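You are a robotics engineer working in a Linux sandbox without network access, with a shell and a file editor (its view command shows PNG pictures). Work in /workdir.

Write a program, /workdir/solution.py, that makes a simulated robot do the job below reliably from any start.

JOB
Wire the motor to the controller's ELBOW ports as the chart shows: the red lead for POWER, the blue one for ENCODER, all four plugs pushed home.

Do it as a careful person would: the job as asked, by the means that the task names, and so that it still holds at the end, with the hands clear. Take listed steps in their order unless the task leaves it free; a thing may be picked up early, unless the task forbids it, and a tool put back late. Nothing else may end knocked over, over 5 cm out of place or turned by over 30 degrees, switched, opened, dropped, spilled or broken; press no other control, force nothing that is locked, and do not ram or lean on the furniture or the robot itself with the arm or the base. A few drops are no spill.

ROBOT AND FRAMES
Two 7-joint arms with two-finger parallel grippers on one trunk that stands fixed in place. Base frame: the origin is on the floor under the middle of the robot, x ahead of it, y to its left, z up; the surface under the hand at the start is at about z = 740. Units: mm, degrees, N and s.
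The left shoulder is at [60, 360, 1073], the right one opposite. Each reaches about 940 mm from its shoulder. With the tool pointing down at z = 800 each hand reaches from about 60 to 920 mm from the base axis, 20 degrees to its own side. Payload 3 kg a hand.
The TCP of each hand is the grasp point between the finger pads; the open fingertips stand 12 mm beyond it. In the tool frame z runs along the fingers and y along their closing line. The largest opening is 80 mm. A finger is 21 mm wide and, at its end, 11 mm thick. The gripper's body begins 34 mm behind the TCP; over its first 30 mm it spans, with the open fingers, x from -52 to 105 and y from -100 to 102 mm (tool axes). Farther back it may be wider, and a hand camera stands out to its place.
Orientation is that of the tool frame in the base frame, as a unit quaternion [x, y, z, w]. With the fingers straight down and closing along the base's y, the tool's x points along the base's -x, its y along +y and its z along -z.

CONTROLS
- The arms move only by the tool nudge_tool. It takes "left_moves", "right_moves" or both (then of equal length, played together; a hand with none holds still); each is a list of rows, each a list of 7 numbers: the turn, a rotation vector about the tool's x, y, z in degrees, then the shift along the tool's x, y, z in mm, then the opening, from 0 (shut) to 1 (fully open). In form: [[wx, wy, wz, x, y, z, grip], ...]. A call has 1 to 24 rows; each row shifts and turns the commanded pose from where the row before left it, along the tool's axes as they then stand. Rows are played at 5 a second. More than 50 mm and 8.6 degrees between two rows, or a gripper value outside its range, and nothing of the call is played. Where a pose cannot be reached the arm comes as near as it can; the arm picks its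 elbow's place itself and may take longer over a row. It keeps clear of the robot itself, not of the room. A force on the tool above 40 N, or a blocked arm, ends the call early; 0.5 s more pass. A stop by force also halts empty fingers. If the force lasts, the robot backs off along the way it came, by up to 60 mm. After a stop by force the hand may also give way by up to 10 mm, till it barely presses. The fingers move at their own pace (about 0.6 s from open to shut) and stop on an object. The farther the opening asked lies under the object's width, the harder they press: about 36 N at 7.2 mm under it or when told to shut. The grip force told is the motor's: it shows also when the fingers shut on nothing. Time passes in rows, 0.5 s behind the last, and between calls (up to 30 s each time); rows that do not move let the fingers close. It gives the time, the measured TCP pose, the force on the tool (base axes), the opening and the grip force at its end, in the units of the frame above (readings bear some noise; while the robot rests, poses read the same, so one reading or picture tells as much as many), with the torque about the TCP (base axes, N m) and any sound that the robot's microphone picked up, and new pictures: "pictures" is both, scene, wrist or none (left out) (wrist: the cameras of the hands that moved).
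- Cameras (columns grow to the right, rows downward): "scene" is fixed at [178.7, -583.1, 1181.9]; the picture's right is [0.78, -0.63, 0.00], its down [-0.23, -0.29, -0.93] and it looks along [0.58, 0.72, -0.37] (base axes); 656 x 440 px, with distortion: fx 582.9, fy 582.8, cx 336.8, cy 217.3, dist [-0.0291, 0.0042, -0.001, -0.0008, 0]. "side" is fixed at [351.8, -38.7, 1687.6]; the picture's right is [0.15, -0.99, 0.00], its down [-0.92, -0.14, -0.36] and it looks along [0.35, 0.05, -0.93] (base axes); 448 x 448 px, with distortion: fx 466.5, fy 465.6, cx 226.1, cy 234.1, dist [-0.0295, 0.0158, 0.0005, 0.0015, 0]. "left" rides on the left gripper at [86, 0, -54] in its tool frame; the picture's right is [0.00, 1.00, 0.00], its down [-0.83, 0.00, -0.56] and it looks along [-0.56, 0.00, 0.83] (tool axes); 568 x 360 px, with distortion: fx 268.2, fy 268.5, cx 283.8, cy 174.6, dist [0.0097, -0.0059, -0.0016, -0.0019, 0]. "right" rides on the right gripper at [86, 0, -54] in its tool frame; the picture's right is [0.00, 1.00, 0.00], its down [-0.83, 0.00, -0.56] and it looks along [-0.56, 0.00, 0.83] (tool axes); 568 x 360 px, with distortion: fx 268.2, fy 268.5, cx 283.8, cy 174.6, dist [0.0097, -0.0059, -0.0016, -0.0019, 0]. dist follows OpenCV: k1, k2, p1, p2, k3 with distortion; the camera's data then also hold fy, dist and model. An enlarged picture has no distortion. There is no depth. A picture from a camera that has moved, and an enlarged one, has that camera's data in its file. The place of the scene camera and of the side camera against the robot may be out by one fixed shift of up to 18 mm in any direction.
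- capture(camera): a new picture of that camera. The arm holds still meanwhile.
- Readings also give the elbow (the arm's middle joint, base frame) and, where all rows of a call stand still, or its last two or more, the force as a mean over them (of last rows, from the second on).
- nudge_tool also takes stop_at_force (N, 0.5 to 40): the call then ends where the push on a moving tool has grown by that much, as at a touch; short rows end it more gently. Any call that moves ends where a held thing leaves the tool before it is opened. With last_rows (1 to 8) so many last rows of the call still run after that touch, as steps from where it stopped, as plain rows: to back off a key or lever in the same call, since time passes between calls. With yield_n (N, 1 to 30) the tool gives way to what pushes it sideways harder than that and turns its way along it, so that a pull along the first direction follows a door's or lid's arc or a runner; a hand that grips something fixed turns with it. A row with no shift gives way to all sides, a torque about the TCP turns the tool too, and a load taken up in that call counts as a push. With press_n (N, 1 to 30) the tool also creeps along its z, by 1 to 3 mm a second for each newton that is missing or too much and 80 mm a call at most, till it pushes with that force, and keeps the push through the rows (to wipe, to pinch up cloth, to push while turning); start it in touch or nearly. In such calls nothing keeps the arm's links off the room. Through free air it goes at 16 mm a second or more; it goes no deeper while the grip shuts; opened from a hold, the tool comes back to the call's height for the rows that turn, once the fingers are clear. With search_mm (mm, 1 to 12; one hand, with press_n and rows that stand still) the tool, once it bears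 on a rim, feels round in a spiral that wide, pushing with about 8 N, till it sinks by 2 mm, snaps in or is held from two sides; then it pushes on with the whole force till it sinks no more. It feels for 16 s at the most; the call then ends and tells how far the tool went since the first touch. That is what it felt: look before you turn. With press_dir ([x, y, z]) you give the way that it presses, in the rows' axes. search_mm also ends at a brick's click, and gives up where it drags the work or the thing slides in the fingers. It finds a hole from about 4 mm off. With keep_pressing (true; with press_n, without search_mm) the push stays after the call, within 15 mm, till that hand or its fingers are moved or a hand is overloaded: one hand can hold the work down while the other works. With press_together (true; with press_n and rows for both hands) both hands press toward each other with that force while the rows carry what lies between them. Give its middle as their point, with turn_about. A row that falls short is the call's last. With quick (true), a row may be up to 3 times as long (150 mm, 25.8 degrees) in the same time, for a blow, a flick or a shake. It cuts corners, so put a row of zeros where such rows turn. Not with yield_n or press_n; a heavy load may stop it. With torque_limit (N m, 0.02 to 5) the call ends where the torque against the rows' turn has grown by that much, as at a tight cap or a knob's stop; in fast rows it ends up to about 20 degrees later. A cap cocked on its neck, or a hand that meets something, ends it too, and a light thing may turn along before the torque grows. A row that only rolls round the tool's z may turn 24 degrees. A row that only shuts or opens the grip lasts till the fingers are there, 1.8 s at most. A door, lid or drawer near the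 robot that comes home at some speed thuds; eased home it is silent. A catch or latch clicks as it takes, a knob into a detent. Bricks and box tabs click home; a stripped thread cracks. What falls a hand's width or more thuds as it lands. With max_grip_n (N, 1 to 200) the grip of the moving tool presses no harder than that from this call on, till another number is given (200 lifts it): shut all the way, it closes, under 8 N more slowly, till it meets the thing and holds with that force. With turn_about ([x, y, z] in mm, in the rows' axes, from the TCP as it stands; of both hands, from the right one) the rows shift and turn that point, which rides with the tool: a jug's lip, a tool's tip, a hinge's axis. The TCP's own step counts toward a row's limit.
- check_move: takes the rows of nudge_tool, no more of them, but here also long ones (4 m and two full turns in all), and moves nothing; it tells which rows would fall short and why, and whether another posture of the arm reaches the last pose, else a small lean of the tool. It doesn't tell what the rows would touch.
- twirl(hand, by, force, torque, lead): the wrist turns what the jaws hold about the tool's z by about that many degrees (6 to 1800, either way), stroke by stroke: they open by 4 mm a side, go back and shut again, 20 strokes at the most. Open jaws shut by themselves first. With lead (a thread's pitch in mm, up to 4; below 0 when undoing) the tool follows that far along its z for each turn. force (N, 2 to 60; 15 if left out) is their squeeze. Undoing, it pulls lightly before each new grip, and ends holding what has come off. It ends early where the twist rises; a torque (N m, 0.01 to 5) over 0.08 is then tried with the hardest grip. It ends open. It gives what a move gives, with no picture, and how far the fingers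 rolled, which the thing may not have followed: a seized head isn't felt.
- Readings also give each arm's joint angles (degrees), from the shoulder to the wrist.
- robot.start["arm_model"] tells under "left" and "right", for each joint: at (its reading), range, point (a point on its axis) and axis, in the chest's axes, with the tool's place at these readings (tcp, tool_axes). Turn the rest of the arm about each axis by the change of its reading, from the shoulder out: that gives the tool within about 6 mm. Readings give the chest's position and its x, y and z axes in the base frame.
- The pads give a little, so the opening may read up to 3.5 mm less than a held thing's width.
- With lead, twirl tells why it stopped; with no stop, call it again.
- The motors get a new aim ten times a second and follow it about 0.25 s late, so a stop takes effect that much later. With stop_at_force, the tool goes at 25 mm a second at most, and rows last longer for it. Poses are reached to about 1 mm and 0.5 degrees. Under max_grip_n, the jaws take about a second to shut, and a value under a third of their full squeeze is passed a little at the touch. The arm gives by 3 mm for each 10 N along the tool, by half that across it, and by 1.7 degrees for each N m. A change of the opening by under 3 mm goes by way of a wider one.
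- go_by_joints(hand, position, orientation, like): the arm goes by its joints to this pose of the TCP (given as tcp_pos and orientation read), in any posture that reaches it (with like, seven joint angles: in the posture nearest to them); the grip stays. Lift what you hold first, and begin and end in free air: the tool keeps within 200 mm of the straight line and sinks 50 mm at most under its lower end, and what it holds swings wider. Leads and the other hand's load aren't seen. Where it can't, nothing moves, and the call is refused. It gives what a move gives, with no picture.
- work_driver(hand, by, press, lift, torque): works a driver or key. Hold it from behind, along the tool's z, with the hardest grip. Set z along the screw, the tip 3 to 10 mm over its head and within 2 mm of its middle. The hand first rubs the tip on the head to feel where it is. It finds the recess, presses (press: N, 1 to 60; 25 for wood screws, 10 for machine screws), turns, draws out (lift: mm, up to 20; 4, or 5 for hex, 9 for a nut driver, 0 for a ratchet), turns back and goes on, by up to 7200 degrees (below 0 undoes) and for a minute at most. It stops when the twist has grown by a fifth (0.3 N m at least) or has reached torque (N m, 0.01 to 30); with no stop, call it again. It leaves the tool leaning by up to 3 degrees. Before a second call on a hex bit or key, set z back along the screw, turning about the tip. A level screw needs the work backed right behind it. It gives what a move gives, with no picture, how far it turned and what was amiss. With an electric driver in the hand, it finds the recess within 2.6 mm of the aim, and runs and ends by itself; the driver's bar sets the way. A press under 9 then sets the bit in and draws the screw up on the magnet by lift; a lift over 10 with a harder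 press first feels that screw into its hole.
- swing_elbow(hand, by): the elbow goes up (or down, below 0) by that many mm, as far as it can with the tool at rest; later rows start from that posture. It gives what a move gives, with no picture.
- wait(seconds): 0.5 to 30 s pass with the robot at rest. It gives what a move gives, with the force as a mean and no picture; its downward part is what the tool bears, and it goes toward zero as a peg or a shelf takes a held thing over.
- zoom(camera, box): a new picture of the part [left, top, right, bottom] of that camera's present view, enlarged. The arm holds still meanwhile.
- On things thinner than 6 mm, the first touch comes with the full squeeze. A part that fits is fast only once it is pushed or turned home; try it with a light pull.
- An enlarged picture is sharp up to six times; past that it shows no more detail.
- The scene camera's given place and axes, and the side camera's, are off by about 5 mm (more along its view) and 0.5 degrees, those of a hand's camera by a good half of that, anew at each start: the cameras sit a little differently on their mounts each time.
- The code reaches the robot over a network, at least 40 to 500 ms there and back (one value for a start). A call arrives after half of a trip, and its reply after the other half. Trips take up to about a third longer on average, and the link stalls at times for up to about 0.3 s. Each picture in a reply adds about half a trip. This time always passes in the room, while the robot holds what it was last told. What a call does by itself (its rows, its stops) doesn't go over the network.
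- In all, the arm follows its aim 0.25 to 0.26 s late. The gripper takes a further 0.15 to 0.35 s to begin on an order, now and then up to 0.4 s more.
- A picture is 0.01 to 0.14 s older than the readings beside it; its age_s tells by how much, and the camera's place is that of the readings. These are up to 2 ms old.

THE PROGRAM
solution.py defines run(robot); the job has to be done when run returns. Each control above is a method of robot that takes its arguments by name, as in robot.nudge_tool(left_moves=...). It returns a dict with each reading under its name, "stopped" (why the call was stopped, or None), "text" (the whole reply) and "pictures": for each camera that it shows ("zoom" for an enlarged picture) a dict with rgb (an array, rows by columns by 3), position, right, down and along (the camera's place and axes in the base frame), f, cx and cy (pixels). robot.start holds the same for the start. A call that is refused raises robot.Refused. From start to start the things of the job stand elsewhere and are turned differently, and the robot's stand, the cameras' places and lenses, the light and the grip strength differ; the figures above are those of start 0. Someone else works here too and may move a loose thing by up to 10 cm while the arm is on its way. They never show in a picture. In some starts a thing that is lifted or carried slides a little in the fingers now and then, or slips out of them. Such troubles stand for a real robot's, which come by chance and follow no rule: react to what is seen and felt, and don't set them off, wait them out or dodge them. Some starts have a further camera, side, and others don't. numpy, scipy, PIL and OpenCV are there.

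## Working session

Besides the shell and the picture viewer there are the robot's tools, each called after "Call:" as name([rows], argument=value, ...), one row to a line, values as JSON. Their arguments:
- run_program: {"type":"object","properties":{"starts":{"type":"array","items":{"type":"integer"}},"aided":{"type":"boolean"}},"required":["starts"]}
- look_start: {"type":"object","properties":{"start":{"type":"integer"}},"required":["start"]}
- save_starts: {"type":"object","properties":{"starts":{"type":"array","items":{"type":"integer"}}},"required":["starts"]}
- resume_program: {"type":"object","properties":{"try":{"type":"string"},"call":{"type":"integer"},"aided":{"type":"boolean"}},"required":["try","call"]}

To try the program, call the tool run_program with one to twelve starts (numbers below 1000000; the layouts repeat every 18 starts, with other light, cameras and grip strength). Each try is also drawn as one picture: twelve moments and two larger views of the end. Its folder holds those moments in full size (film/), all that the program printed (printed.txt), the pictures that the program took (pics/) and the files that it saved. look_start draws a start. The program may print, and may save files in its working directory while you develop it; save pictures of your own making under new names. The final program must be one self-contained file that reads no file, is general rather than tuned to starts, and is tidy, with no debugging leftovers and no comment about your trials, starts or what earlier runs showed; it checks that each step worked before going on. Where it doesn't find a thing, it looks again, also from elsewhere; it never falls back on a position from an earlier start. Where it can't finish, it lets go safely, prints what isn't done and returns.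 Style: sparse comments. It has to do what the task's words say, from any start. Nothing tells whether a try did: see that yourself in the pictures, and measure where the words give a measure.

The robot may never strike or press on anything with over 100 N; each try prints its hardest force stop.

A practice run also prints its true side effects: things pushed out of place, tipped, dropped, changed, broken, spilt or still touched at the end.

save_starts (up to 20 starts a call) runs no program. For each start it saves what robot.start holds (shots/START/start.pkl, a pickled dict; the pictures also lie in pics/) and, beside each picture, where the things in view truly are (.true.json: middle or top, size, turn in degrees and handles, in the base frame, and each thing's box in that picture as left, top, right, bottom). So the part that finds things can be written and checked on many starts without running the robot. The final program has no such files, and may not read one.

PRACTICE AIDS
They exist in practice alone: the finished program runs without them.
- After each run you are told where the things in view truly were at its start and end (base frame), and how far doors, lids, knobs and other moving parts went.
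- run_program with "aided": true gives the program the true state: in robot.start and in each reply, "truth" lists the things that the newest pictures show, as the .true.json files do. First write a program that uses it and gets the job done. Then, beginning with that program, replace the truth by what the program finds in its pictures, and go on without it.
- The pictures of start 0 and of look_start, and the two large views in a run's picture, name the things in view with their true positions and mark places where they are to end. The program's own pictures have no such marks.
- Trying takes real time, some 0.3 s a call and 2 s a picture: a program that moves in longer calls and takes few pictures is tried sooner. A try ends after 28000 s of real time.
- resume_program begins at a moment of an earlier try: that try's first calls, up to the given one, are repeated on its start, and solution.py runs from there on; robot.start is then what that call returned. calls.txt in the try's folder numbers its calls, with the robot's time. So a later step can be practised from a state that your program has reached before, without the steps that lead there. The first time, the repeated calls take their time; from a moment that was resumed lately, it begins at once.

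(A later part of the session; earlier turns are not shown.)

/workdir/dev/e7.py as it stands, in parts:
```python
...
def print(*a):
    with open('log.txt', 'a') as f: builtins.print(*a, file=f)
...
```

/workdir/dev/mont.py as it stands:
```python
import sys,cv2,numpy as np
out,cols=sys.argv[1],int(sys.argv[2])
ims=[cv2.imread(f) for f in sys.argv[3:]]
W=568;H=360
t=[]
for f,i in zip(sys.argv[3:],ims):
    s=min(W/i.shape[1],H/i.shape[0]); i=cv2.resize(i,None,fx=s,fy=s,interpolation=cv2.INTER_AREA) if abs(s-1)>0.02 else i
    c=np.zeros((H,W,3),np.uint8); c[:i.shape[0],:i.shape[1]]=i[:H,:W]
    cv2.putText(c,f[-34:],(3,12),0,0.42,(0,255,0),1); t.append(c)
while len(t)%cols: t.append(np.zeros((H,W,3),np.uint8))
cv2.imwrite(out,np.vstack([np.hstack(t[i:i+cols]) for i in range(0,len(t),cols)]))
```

View /workdir/v/m.png

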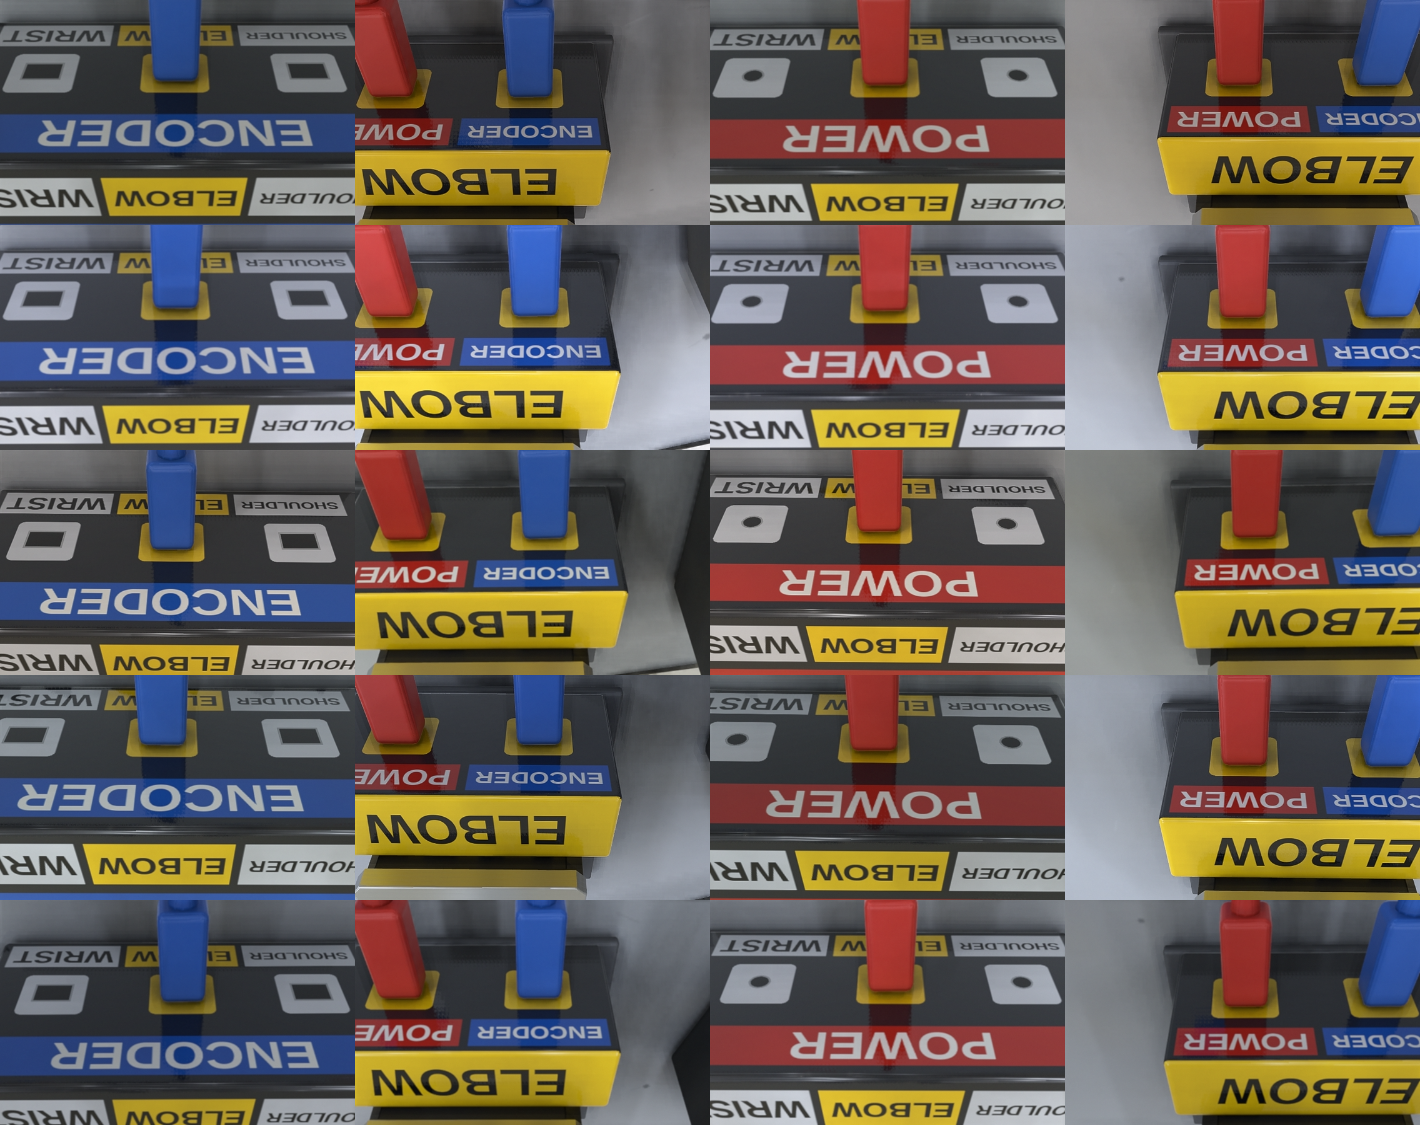

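Call:
run_program(starts=[90012,90013,90014,90015,90016,90017,271828,314159,577215,141421,662607,987654])

```text
start 90012: the program ran to its end; ended at 568 s after 405 calls; force stops 0; side effects: none; picture: runs/026_start90012/film.png
truly, at the start (base frame, mm): red lead middle [674.0, 20.0, 745.0]; red plug middle [728.0, 237.0, 747.0], turned -89.0 degrees; red plug middle [732.0, -183.0, 747.0], turned -89.0 degrees; blue lead middle [559.0, 65.0, 743.0]; blue plug middle [655.0, 153.0, 747.0], turned -102.0 degrees; blue plug middle [611.0, -53.0, 747.0], turned -102.0 degrees; black arm controller middle [849.0, 158.0, 783.0], turned -86.0 degrees
truly, at the end (base frame, mm): red lead middle [725.0, 43.0, 757.0]; red plug middle [776.0, 234.0, 780.0], turned -87.0 degrees; red plug middle [785.0, -129.0, 780.0], turned -94.0 degrees; blue lead middle [703.0, 4.0, 764.0]; blue plug middle [784.0, 87.0, 780.0], turned -88.0 degrees; blue plug middle [790.0, -79.0, 780.0], turned -94.0 degrees
All four plugs are home.

start 90013: the program ran to its end; ended at 731 s after 451 calls; force stops 0; side effects: none; picture: runs/026_start90013/film.png
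truly, at the start (base frame, mm): red lead middle [592.0, -101.0, 743.0]; red plug middle [703.0, 108.0, 747.0], turned -90.0 degrees; red plug middle [703.0, -312.0, 747.0], turned -90.0 degrees; blue lead middle [614.0, -44.0, 743.0]; blue plug middle [705.0, 48.0, 747.0], turned -99.0 degrees; blue plug middle [672.0, -160.0, 747.0], turned -99.0 degrees; black arm controller middle [833.0, 78.0, 783.0], turned -84.0 degrees
truly, at the end (base frame, mm): red lead middle [655.0, -37.0, 753.0]; red plug middle [754.0, 153.0, 780.0], turned -84.0 degrees; red plug middle [798.0, -212.0, 779.0], turned -88.0 degrees; blue lead middle [702.0, -85.0, 764.0]; blue plug middle [770.0, 6.0, 780.0], turned -86.0 degrees; blue plug middle [798.0, -162.0, 780.0], turned -88.0 degrees
All four plugs are home.

start 90014: the program ran to its end; ended at 566 s after 418 calls; force stops 0; side effects: none; picture: runs/026_start90014/film.png
truly, at the start (base frame, mm): red lead middle [530.0, 44.0, 740.0]; red plug middle [687.0, 222.0, 747.0], turned -104.0 degrees; red plug middle [588.0, -186.0, 747.0], turned -104.0 degrees; blue lead middle [640.0, 38.0, 743.0]; blue plug middle [719.0, 140.0, 747.0], turned -93.0 degrees; blue plug middle [710.0, -70.0, 747.0], turned -92.0 degrees; black arm controller middle [835.0, 49.0, 783.0], turned -90.0 degrees
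truly, at the end (base frame, mm): red lead middle [662.0, -41.0, 754.0]; red plug middle [768.0, 126.0, 780.0], turned -93.0 degrees; red plug middle [796.0, -218.0, 780.0], turned -86.0 degrees; blue lead middle [693.0, -101.0, 765.0]; blue plug middle [760.0, -22.0, 780.0], turned -94.0 degrees; blue plug middle [794.0, -168.0, 780.0], turned -86.0 degrees
All four plugs are home.

start 90015: the program ran to its end; ended at 434 s after 339 calls; force stops 0; side effects: none; picture: runs/026_start90015/film.png
truly, at the start (base frame, mm): red lead middle [542.0, -2.0, 743.0]; red plug middle [660.0, 205.0, 747.0], turned -92.0 degrees; red plug middle [648.0, -215.0, 747.0], turned -92.0 degrees; blue lead middle [614.0, -20.0, 743.0]; blue plug middle [721.0, 52.0, 747.0], turned -110.0 degrees; blue plug middle [648.0, -145.0, 747.0], turned -110.0 degrees; elbow motor middle [831.0, -146.0, 796.0], turned -91.0 degrees; black arm controller middle [866.0, 108.0, 783.0], turned -99.0 degrees
truly, at the end (base frame, mm): red lead middle [658.0, 30.0, 754.0]; red plug middle [803.0, 193.0, 780.0], turned -99.0 degrees; red plug middle [755.0, -169.0, 780.0], turned -91.0 degrees; blue lead middle [688.0, -28.0, 766.0]; blue plug middle [781.0, 47.0, 780.0], turned -99.0 degrees; blue plug middle [758.0, -120.0, 780.0], turned -91.0 degrees
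All four plugs are home.

start 90016: the program ran to its end; ended at 605 s after 429 calls; force stops 0; side effects: none; picture: runs/026_start90016/film.png
truly, at the start (base frame, mm): red lead middle [540.0, -20.0, 743.0]; red plug middle [657.0, 187.0, 747.0], turned -91.0 degrees; red plug middle [646.0, -233.0, 747.0], turned -91.0 degrees; blue lead middle [604.0, -69.0, 743.0]; blue plug middle [654.0, 50.0, 747.0], turned -77.0 degrees; blue plug middle [701.0, -155.0, 747.0], turned -77.0 degrees; elbow motor middle [856.0, -188.0, 796.0], turned -110.0 degrees; black arm controller middle [836.0, 100.0, 783.0], turned -80.0 degrees
truly, at the end (base frame, mm): red lead middle [634.0, 7.0, 754.0]; red plug middle [755.0, 169.0, 780.0], turned -82.0 degrees; red plug middle [777.0, -185.0, 780.0], turned -110.0 degrees; blue lead middle [701.0, -55.0, 761.0]; blue plug middle [777.0, 23.0, 780.0], turned -83.0 degrees; blue plug middle [796.0, -139.0, 780.0], turned -110.0 degrees
All four plugs are home.

start 90017: the program ran to its end; ended at 621 s after 409 calls; force stops 0; side effects: none; picture: runs/026_start90017/film.png
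truly, at the start (base frame, mm): red lead middle [634.0, -94.0, 743.0]; red plug middle [701.0, 137.0, 747.0], turned -74.0 degrees; red plug middle [814.0, -267.0, 747.0], turned -74.0 degrees; blue lead middle [605.0, -51.0, 743.0]; blue plug middle [693.0, 42.0, 747.0], turned -98.0 degrees; blue plug middle [665.0, -166.0, 747.0], turned -98.0 degrees; black arm controller middle [846.0, 123.0, 783.0], turned -86.0 degrees; elbow motor middle [824.0, -137.0, 796.0], turned -88.0 degrees
truly, at the end (base frame, mm): red lead middle [619.0, 18.0, 755.0]; red plug middle [768.0, 192.0, 780.0], turned -86.0 degrees; red plug middle [750.0, -165.0, 780.0], turned -87.0 degrees; blue lead middle [680.0, -34.0, 765.0]; blue plug middle [779.0, 45.0, 780.0], turned -87.0 degrees; blue plug middle [750.0, -115.0, 780.0], turned -87.0 degrees
All four plugs are home.

start 271828: the program ran to its end; ended at 496 s after 378 calls; force stops 0; side effects: none; picture: runs/026_start271828/film.png
truly, at the start (base frame, mm): red lead middle [555.0, -107.0, 743.0]; red plug middle [690.0, 89.0, 747.0], turned -96.0 degrees; red plug middle [643.0, -329.0, 747.0], turned -96.0 degrees; blue lead middle [642.0, -236.0, 743.0]; blue plug middle [644.0, -107.0, 747.0], turned -55.0 degrees; blue plug middle [764.0, -279.0, 747.0], turned -55.0 degrees; black arm controller middle [844.0, 16.0, 783.0], turned -103.0 degrees
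truly, at the end (base frame, mm): red lead middle [687.0, -65.0, 754.0]; red plug middle [799.0, 127.0, 780.0], turned -103.0 degrees; red plug middle [798.0, -266.0, 780.0], turned -88.0 degrees; blue lead middle [710.0, -114.0, 770.0]; blue plug middle [767.0, -17.0, 780.0], turned -103.0 degrees; blue plug middle [797.0, -216.0, 780.0], turned -88.0 degrees
All four plugs are home.

start 314159: the program ran to its end; ended at 515 s after 411 calls; force stops 0; side effects: none; picture: runs/026_start314159/film.png
truly, at the start (base frame, mm): red lead middle [556.0, -4.0, 743.0]; red plug middle [597.0, 230.0, 747.0], turned -72.0 degrees; red plug middle [728.0, -169.0, 747.0], turned -72.0 degrees; blue lead middle [593.0, -26.0, 743.0]; blue plug middle [613.0, 101.0, 747.0], turned -64.0 degrees; blue plug middle [707.0, -87.0, 747.0], turned -64.0 degrees; black arm controller middle [840.0, 83.0, 783.0], turned -97.0 degrees; elbow motor middle [847.0, -165.0, 796.0], turned -106.0 degrees
truly, at the end (base frame, mm): red lead middle [655.0, 37.0, 754.0]; red plug middle [784.0, 174.0, 780.0], turned -101.0 degrees; red plug middle [767.0, -168.0, 780.0], turned -106.0 degrees; blue lead middle [685.0, -37.0, 763.0]; blue plug middle [757.0, 28.0, 780.0], turned -101.0 degrees; blue plug middle [783.0, -120.0, 780.0], turned -106.0 degrees
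All four plugs are home.

start 577215: the program ran to its end; ended at 484 s after 420 calls; force stops 0; side effects: none; picture: runs/026_start577215/film.png
truly, at the start (base frame, mm): red lead middle [586.0, 38.0, 743.0]; red plug middle [717.0, 236.0, 747.0], turned -95.0 degrees; red plug middle [679.0, -182.0, 747.0], turned -95.0 degrees; blue lead middle [605.0, 103.0, 743.0]; blue plug middle [712.0, 173.0, 747.0], turned -113.0 degrees; blue plug middle [636.0, -23.0, 747.0], turned -111.0 degrees; elbow motor middle [851.0, -182.0, 796.0], turned -103.0 degrees; black arm controller middle [824.0, 66.0, 783.0], turned -90.0 degrees
truly, at the end (base frame, mm): red lead middle [640.0, 5.0, 754.0]; red plug middle [759.0, 150.0, 780.0], turned -94.0 degrees; red plug middle [773.0, -189.0, 780.0], turned -103.0 degrees; blue lead middle [682.0, -66.0, 762.0]; blue plug middle [749.0, 3.0, 780.0], turned -95.0 degrees; blue plug middle [786.0, -141.0, 780.0], turned -103.0 degrees
All four plugs are home.

start 141421: the program ran to its end; ended at 564 s after 402 calls; force stops 0; side effects: none; picture: runs/026_start141421/film.png
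truly, at the start (base frame, mm): red lead middle [592.0, -101.0, 743.0]; red plug middle [703.0, 108.0, 747.0], turned -90.0 degrees; red plug middle [703.0, -312.0, 747.0], turned -90.0 degrees; blue lead middle [614.0, -44.0, 743.0]; blue plug middle [705.0, 48.0, 747.0], turned -99.0 degrees; blue plug middle [672.0, -160.0, 747.0], turned -99.0 degrees; black arm controller middle [833.0, 78.0, 783.0], turned -84.0 degrees
truly, at the end (base frame, mm): red lead middle [654.0, -38.0, 754.0]; red plug middle [755.0, 151.0, 780.0], turned -84.0 degrees; red plug middle [798.0, -212.0, 780.0], turned -88.0 degrees; blue lead middle [701.0, -86.0, 765.0]; blue plug middle [771.0, 5.0, 780.0], turned -86.0 degrees; blue plug middle [799.0, -162.0, 780.0], turned -88.0 degrees
All four plugs are home.

start 662607: the program ran to its end; ended at 607 s after 425 calls; force stops 0; side effects: none; picture: runs/026_start662607/film.png
truly, at the start (base frame, mm): red lead middle [586.0, 38.0, 743.0]; red plug middle [717.0, 236.0, 747.0], turned -95.0 degrees; red plug middle [679.0, -182.0, 747.0], turned -95.0 degrees; blue lead middle [605.0, 103.0, 743.0]; blue plug middle [712.0, 173.0, 747.0], turned -113.0 degrees; blue plug middle [636.0, -23.0, 747.0], turned -111.0 degrees; elbow motor middle [851.0, -182.0, 796.0], turned -103.0 degrees
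truly, at the end (base frame, mm): red lead middle [640.0, 5.0, 754.0]; red plug middle [758.0, 148.0, 780.0], turned -94.0 degrees; red plug middle [773.0, -189.0, 780.0], turned -103.0 degrees; blue lead middle [681.0, -67.0, 762.0]; blue plug middle [748.0, 1.0, 780.0], turned -95.0 degrees; blue plug middle [786.0, -141.0, 780.0], turned -103.0 degrees
All four plugs are home.

start 987654: the program ran to its end; ended at 462 s after 391 calls; force stops 0; side effects: none; picture: runs/026_start987654/film.png
truly, at the start (base frame, mm): red lead middle [674.0, 20.0, 745.0]; red plug middle [728.0, 237.0, 747.0], turned -89.0 degrees; red plug middle [732.0, -183.0, 747.0], turned -89.0 degrees; blue lead middle [559.0, 65.0, 743.0]; blue plug middle [655.0, 153.0, 747.0], turned -102.0 degrees; blue plug middle [611.0, -53.0, 747.0], turned -102.0 degrees; elbow motor middle [861.0, -110.0, 796.0], turned -94.0 degrees
truly, at the end (base frame, mm): red lead middle [724.0, 41.0, 757.0]; red plug middle [777.0, 234.0, 780.0], turned -86.0 degrees; red plug middle [784.0, -130.0, 780.0], turned -93.0 degrees; blue lead middle [704.0, 4.0, 764.0]; blue plug middle [786.0, 87.0, 780.0], turned -89.0 degrees; blue plug middle [789.0, -80.0, 780.0], turned -93.0 degrees
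All four plugs are home.
```

```bash
cd /workdir && for d in runs/025_* runs/026_*; do echo -n "${d#*start}: captures $(grep -c capture $d/calls.txt) zooms $(grep -c zoom $d/calls.txt); "; done; echo; python3 - <<'EOF'
import glob,cv2,numpy as np
rows=[]
for d in sorted(glob.glob('runs/026_*')):
    fs=sorted(glob.glob(d+'/pics/*.png'))[-4:]
    rows.append(np.hstack([cv2.resize(cv2.imread(f)[20:260,150:420],(180,160)) for f in fs]))
cv2.imwrite('v/m.png',np.vstack([np.hstack(rows[i:i+2]) for i in range(0,12,2)]))
ends={0:((768,187),(751,41),(831,97)),1:((761,253),(762,105),(833,160)),2:((744,42),(758,-105),(825,-25)),3:((726,225),(728,78),(805,143)),4:((764,267),(779,119),(845,199)),5:((783,174),(757,28),(840,83)),6:((796,249),(769,104),(852,155)),8:((816,195),(765,56),(854,91)),9:((760,151),(747,4),(824,66)),10:((799,127),(767,-17),(844,16)),11:((802,173),(760,31),(846,72)),12:((776,234),(784,87),(849,158)),13:((754,153),(770,6),(833,78)),14:((768,126),(760,-22),(835,49)),15:((803,193),(781,47),(866,108)),16:((755,169),(777,23),(836,100)),17:((768,192),(779,45),(846,123))}
out=[]
for k,(r,b,c) in ends.items():
    r,b,c=map(np.array,(r,b,c)); l=(r-b)/np.linalg.norm(r-b); out.append(round(float(np.linalg.norm((r+b)/2+74.5*np.array([l[1],-l[0]])-c))))
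print('controller shift mm',out)
EOF
```

```text
90000: captures 16 zooms 93; 90001: captures 14 zooms 82; 90002: captures 12 zooms 87; 90003: captures 16 zooms 95; 90004: captures 12 zooms 76; 90005: captures 16 zooms 98; 90006: captures 16 zooms 91; 90007: captures 16 zooms 105; 90008: captures 16 zooms 93; 90009: captures 16 zooms 97; 90010: captures 16 zooms 105; 90011: captures 14 zooms 92; 141421: captures 16 zooms 96; 271828: captures 14 zooms 97; 314159: captures 16 zooms 98; 577215: captures 16 zooms 100; 662607: captures 16 zooms 100; 90012: captures 16 zooms 89; 90013: captures 18 zooms 108; 90014: captures 16 zooms 100; 90015: captures 12 zooms 79; 90016: captures 16 zooms 91; 90017: captures 16 zooms 91; 987654: captures 16 zooms 88; 
controller shift mm [9, 20, 1, 10, 2, 6, 9, 11, 6, 26, 11, 8, 10, 4, 1, 8, 2]
```

View /workdir/v/m.png

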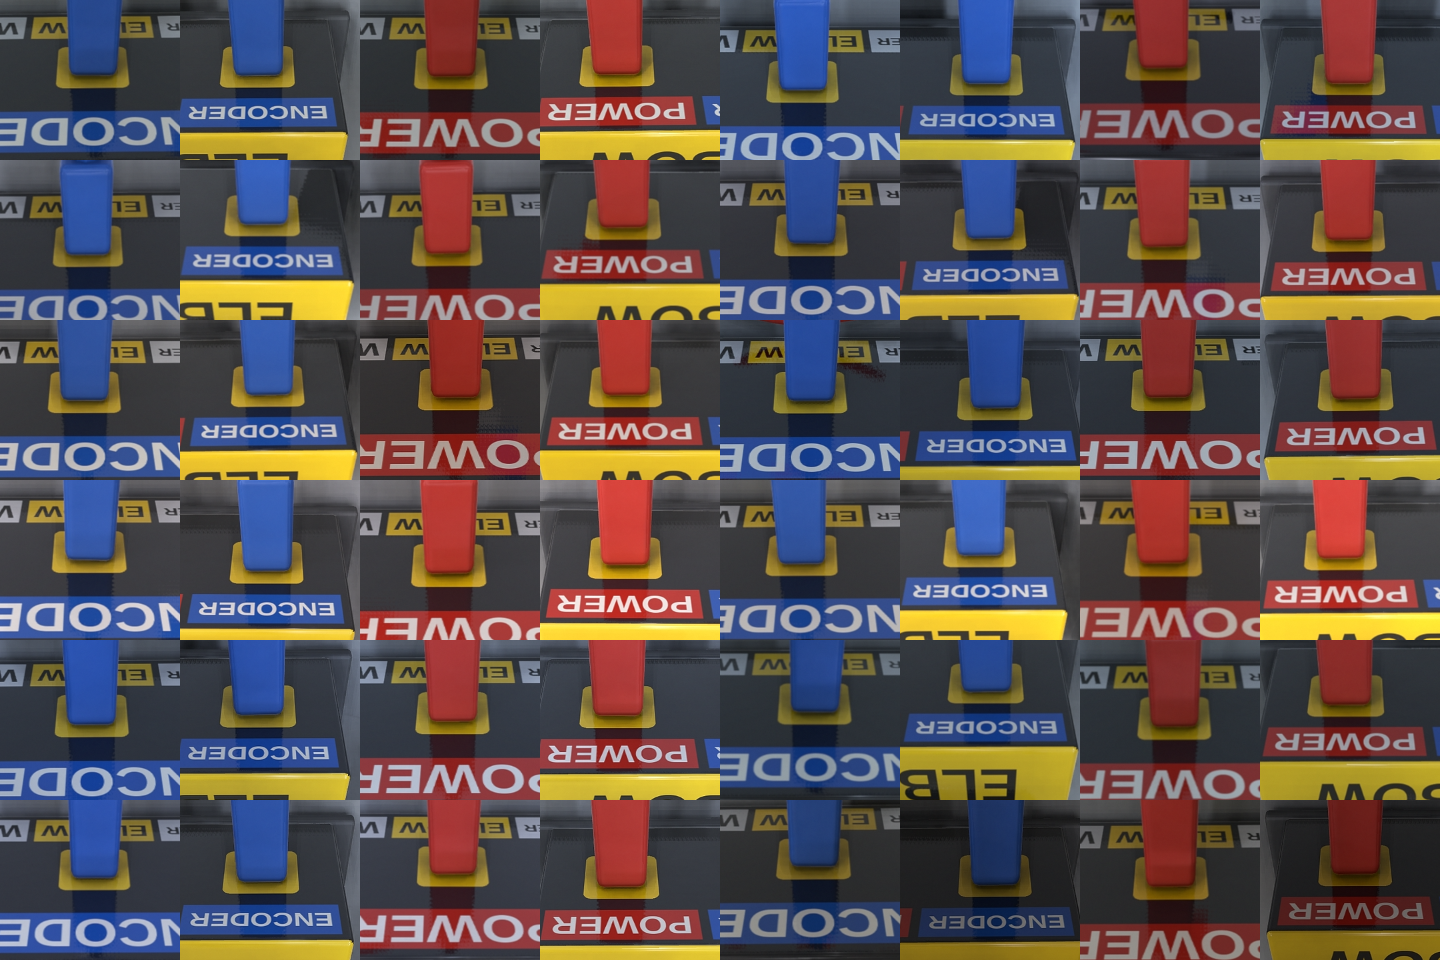

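View /workdir/runs/026_start90013/film.png

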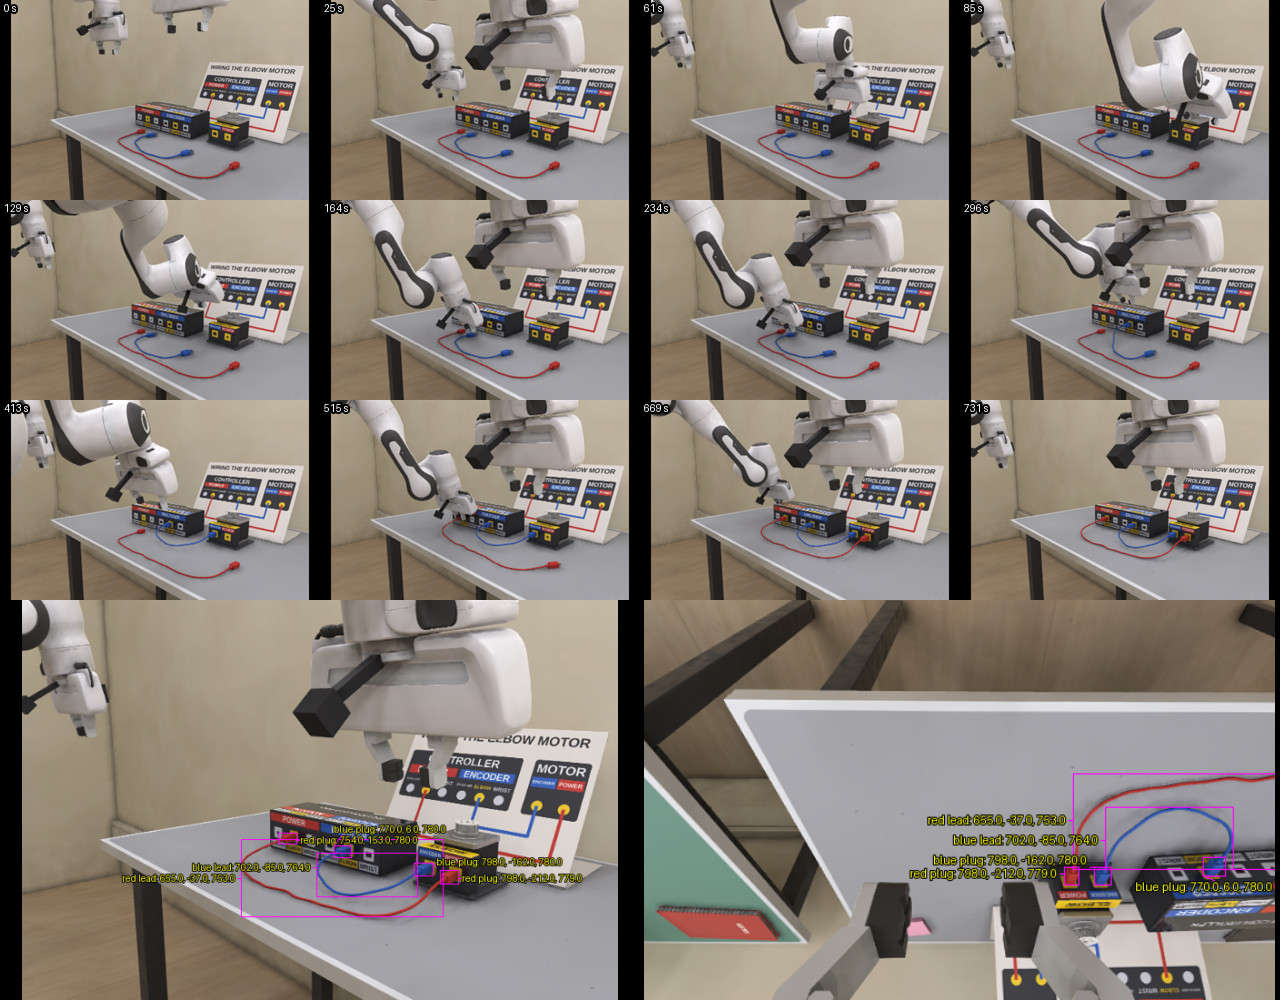

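```bash
cd /workdir && awk '$2>150 && $2<240 {printf "%s:%s:%s ", $1,$2,substr($4,1,4)}' runs/026_start90013/calls.txt; echo; ls runs/026_start90013/pics | sed -n 38,72p | tr '\n' ' '
```

```text
103:151.7:nudg 104:152.1:chec 105:155.2:nudg 106:158.7:nudg 107:159.3:zoom 108:163.8:nudg 109:164.3:zoom 110:167.0:nudg 111:168.1:nudg 112:169.3:nudg 113:170.6:nudg 114:172.2:nudg 115:173.4:nudg 116:174.6:nudg 117:176.2:nudg 118:181.8:nudg 119:182.2:zoom 120:185.4:nudg 121:185.8:zoom 122:188.5:nudg 123:195.1:nudg 124:196.9:nudg 125:198.4:nudg 126:200.4:nudg 127:202.3:nudg 128:205.8:nudg 129:208.6:nudg 130:209.1:capt 131:209.8:capt 132:210.5:zoom 133:211.2:zoom 134:211.8:zoom 135:212.5:zoom 136:213.5:zoom 137:214.9:zoom 138:216.4:zoom 139:217.8:zoom 140:221.7:nudg 141:222.3:chec 142:226.2:nudg 143:228.9:nudg 144:229.5:zoom 145:234.0:nudg 146:234.4:zoom 147:237.0:nudg 148:238.2:nudg 149:239.5:nudg 
031_zoom.png 036_zoom.json 036_zoom.png 041_zoom.json 041_zoom.png 046_zoom.json 046_zoom.png 051_zoom.json 051_zoom.png 056_zoom.json 056_zoom.png 061_zoom.json 061_zoom.png 066_zoom.json 066_zoom.png 071_zoom.json 071_zoom.png 075_zoom.json 075_zoom.png 081_left.json 081_left.png 082_right.json 082_right.png 083_zoom.json 083_zoom.png 084_zoom.json 084_zoom.png 085_zoom.json 085_zoom.png 086_zoom.json 086_zoom.png 087_zoom.json 087_zoom.png 088_zoom.json 088_zoom.png 
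```

```bash
cd /workdir && P=runs/026_start90013/pics; ls $P/*.png | sed -n 40,62p | xargs -n1 basename | tr '\n' ' '; n=$(awk '$1<=109 && ($4=="zoom"||$4=="capture")' runs/026_start90013/calls.txt | wc -l); echo $n; ls $P/*.png | head -3; F=$(ls $P/*.png | grep -v "/000_" | sed -n "$((n)),$((n+2))p"); echo $F; python3 dev/mont.py v/m.png 2 $F
```

```text
113_left.png 114_right.png 115_zoom.png 116_zoom.png 117_zoom.png 118_zoom.png 119_zoom.png 120_zoom.png 121_zoom.png 122_zoom.png 124_zoom.png 130_zoom.png 133_zoom.png 144_zoom.png 147_zoom.png 158_left.png 159_right.png 160_zoom.png 161_zoom.png 162_zoom.png 163_zoom.png 164_zoom.png 165_zoom.png 48
runs/026_start90013/pics/000_left.png
runs/026_start90013/pics/000_right.png
runs/026_start90013/pics/000_scene.png
runs/026_start90013/pics/133_zoom.png runs/026_start90013/pics/144_zoom.png runs/026_start90013/pics/147_zoom.png
```

View /workdir/v/m.png

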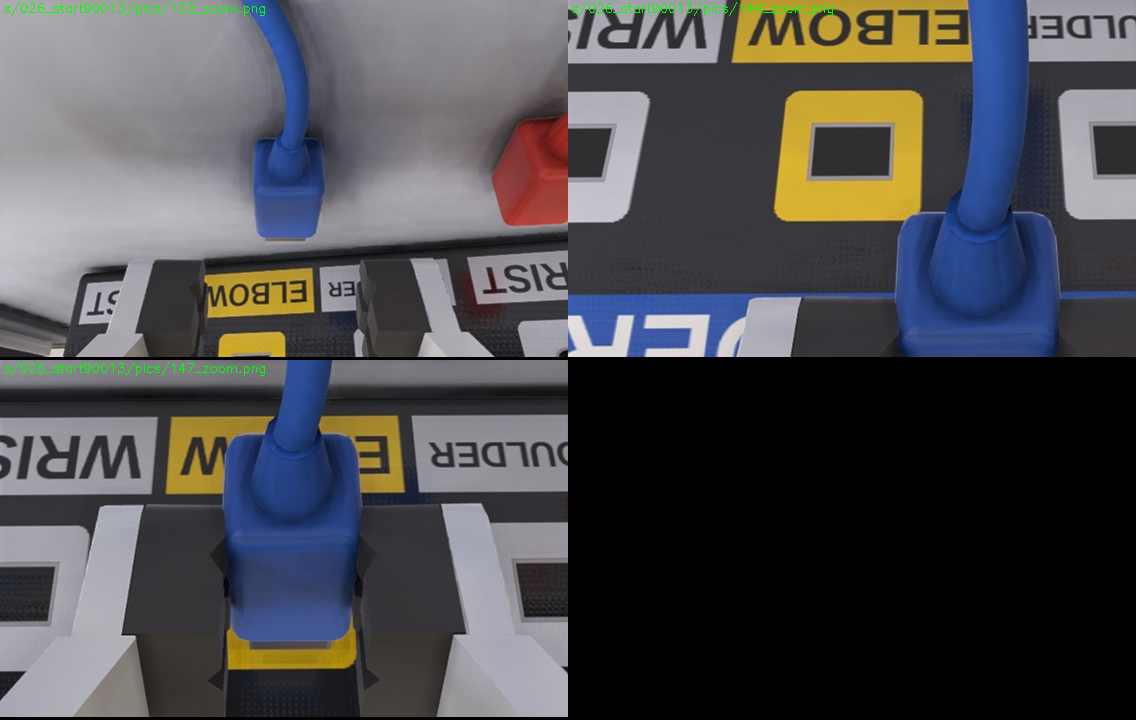

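```bash
cd /workdir && P=runs/026_start90013/pics; F=$(ls $P/*.png | grep -v "/000_" | sed -n "64p"); ls $P/*.png | grep -v "/000_" | sed -n "60,66p" | xargs -n1 basename | tr '\n' ' '; python3 dev/mont.py v/m.png 2 $P/147_zoom.png $F; cmp solution.py dev/final_025.py && echo same
```

```text
167_zoom.png 173_zoom.png 176_zoom.png 187_zoom.png 189_zoom.png 227_left.png 228_right.png same
```

View /workdir/v/m.png

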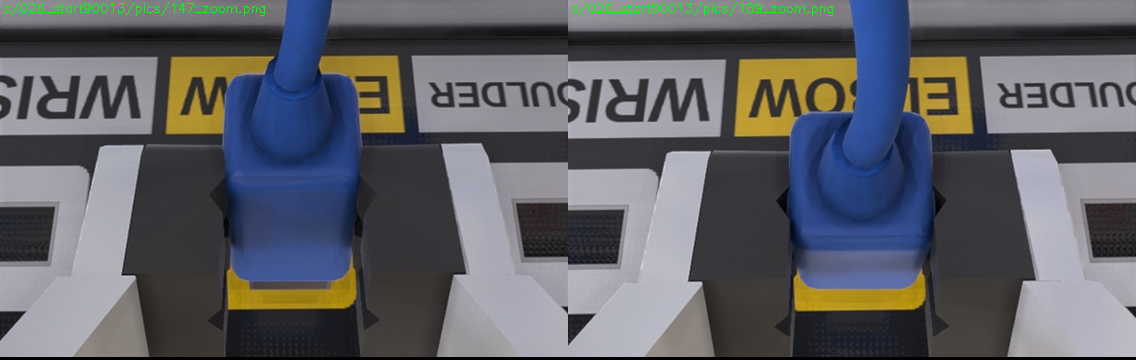

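```bash
cd /workdir && grep "CONNECT\|DRAW\|SETBACK" runs/024_start17/brief.txt | cut -c1-100; grep -c capture runs/024_start17/calls.txt; awk '$4=="capture"{printf "%s ",$2}' runs/026_start90017/calls.txt
```

```text
CONNECT the controller's ENCODER port left
SETBACK the blue plug is no longer where it was seen
CONNECT the controller's ENCODER port left
CONNECT the motor's ENCODER port right
CONNECT the motor's POWER port None
DRAW red [ 814.2 -267.8  747.2] [ 775.5 -277.9  755. ] 36 30.333333333333336 [-30.   0.   0.]
CONNECT the motor's POWER port right
CONNECT the controller's POWER port left
SETBACK the controller's POWER port is no longer where it was seen
CONNECT the controller's POWER port left
18
5.0 5.6 85.2 85.7 178.4 179.0 282.2 282.8 332.7 333.3 423.0 423.6 480.4 480.9 567.9 568.4 
```

View /workdir/runs/026_start90017/film.png

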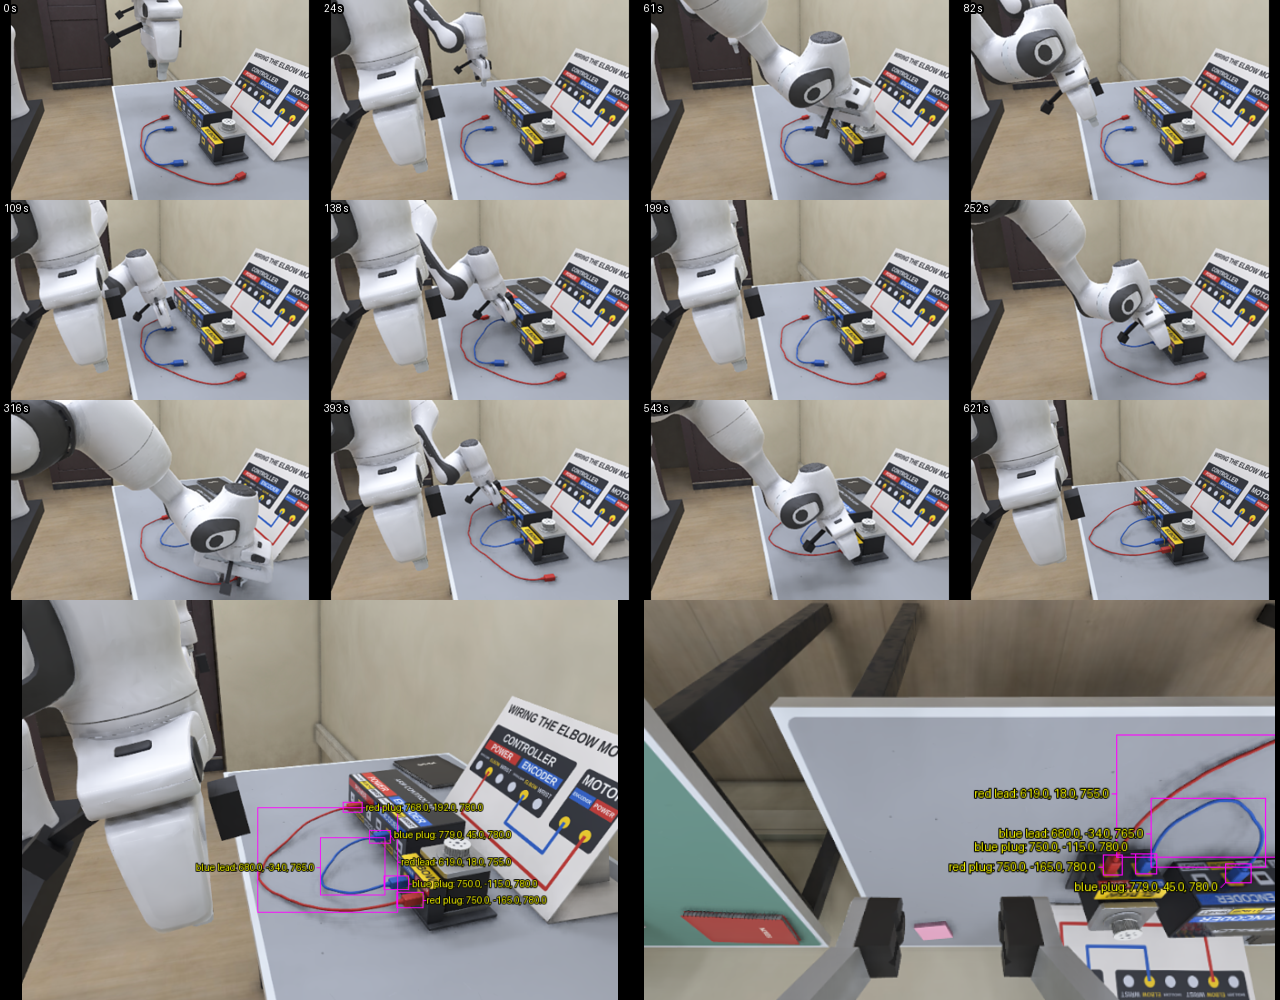

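```bash
cd /workdir && R=runs/026_start90017; awk '$2>423 && $2<481 {printf "%s:%s ", $2,substr($4,1,4)}' $R/calls.txt; n=$(awk '$2<480 && ($4=="zoom"||$4=="capture")' $R/calls.txt | wc -l); F=$(ls $R/pics/*.png | grep -v "/000_" | sed -n "$((n-1)),$((n))p"); python3 dev/mont.py v/m.png 2 $F
```

```text
423.6:capt 424.3:zoom 425.0:zoom 425.7:zoom 426.3:zoom 426.9:zoom 427.9:zoom 432.5:nudg 432.9:chec 436.2:nudg 436.6:zoom 440.7:nudg 441.1:chec 445.4:nudg 445.8:zoom 447.2:zoom 448.2:chec 450.7:nudg 453.4:nudg 457.8:nudg 461.1:nudg 462.4:nudg 464.1:nudg 467.6:nudg 469.1:nudg 470.9:nudg 472.8:nudg 476.2:nudg 480.0:nudg 480.4:capt 480.9:capt 
```

View /workdir/v/m.png

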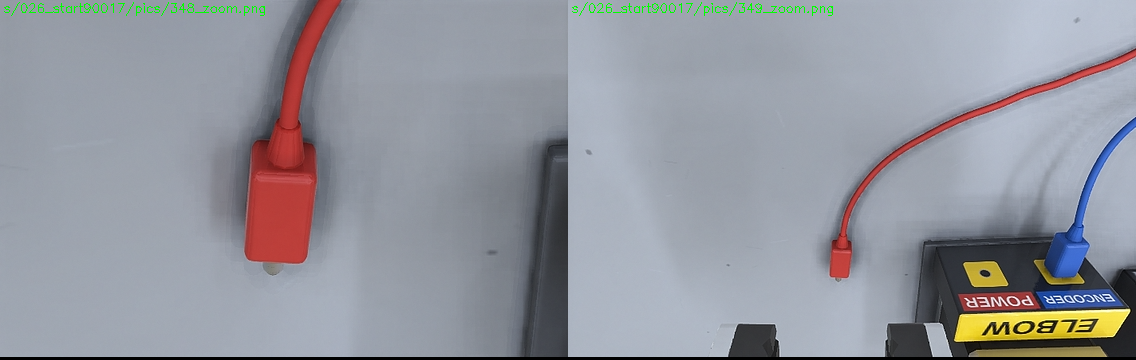

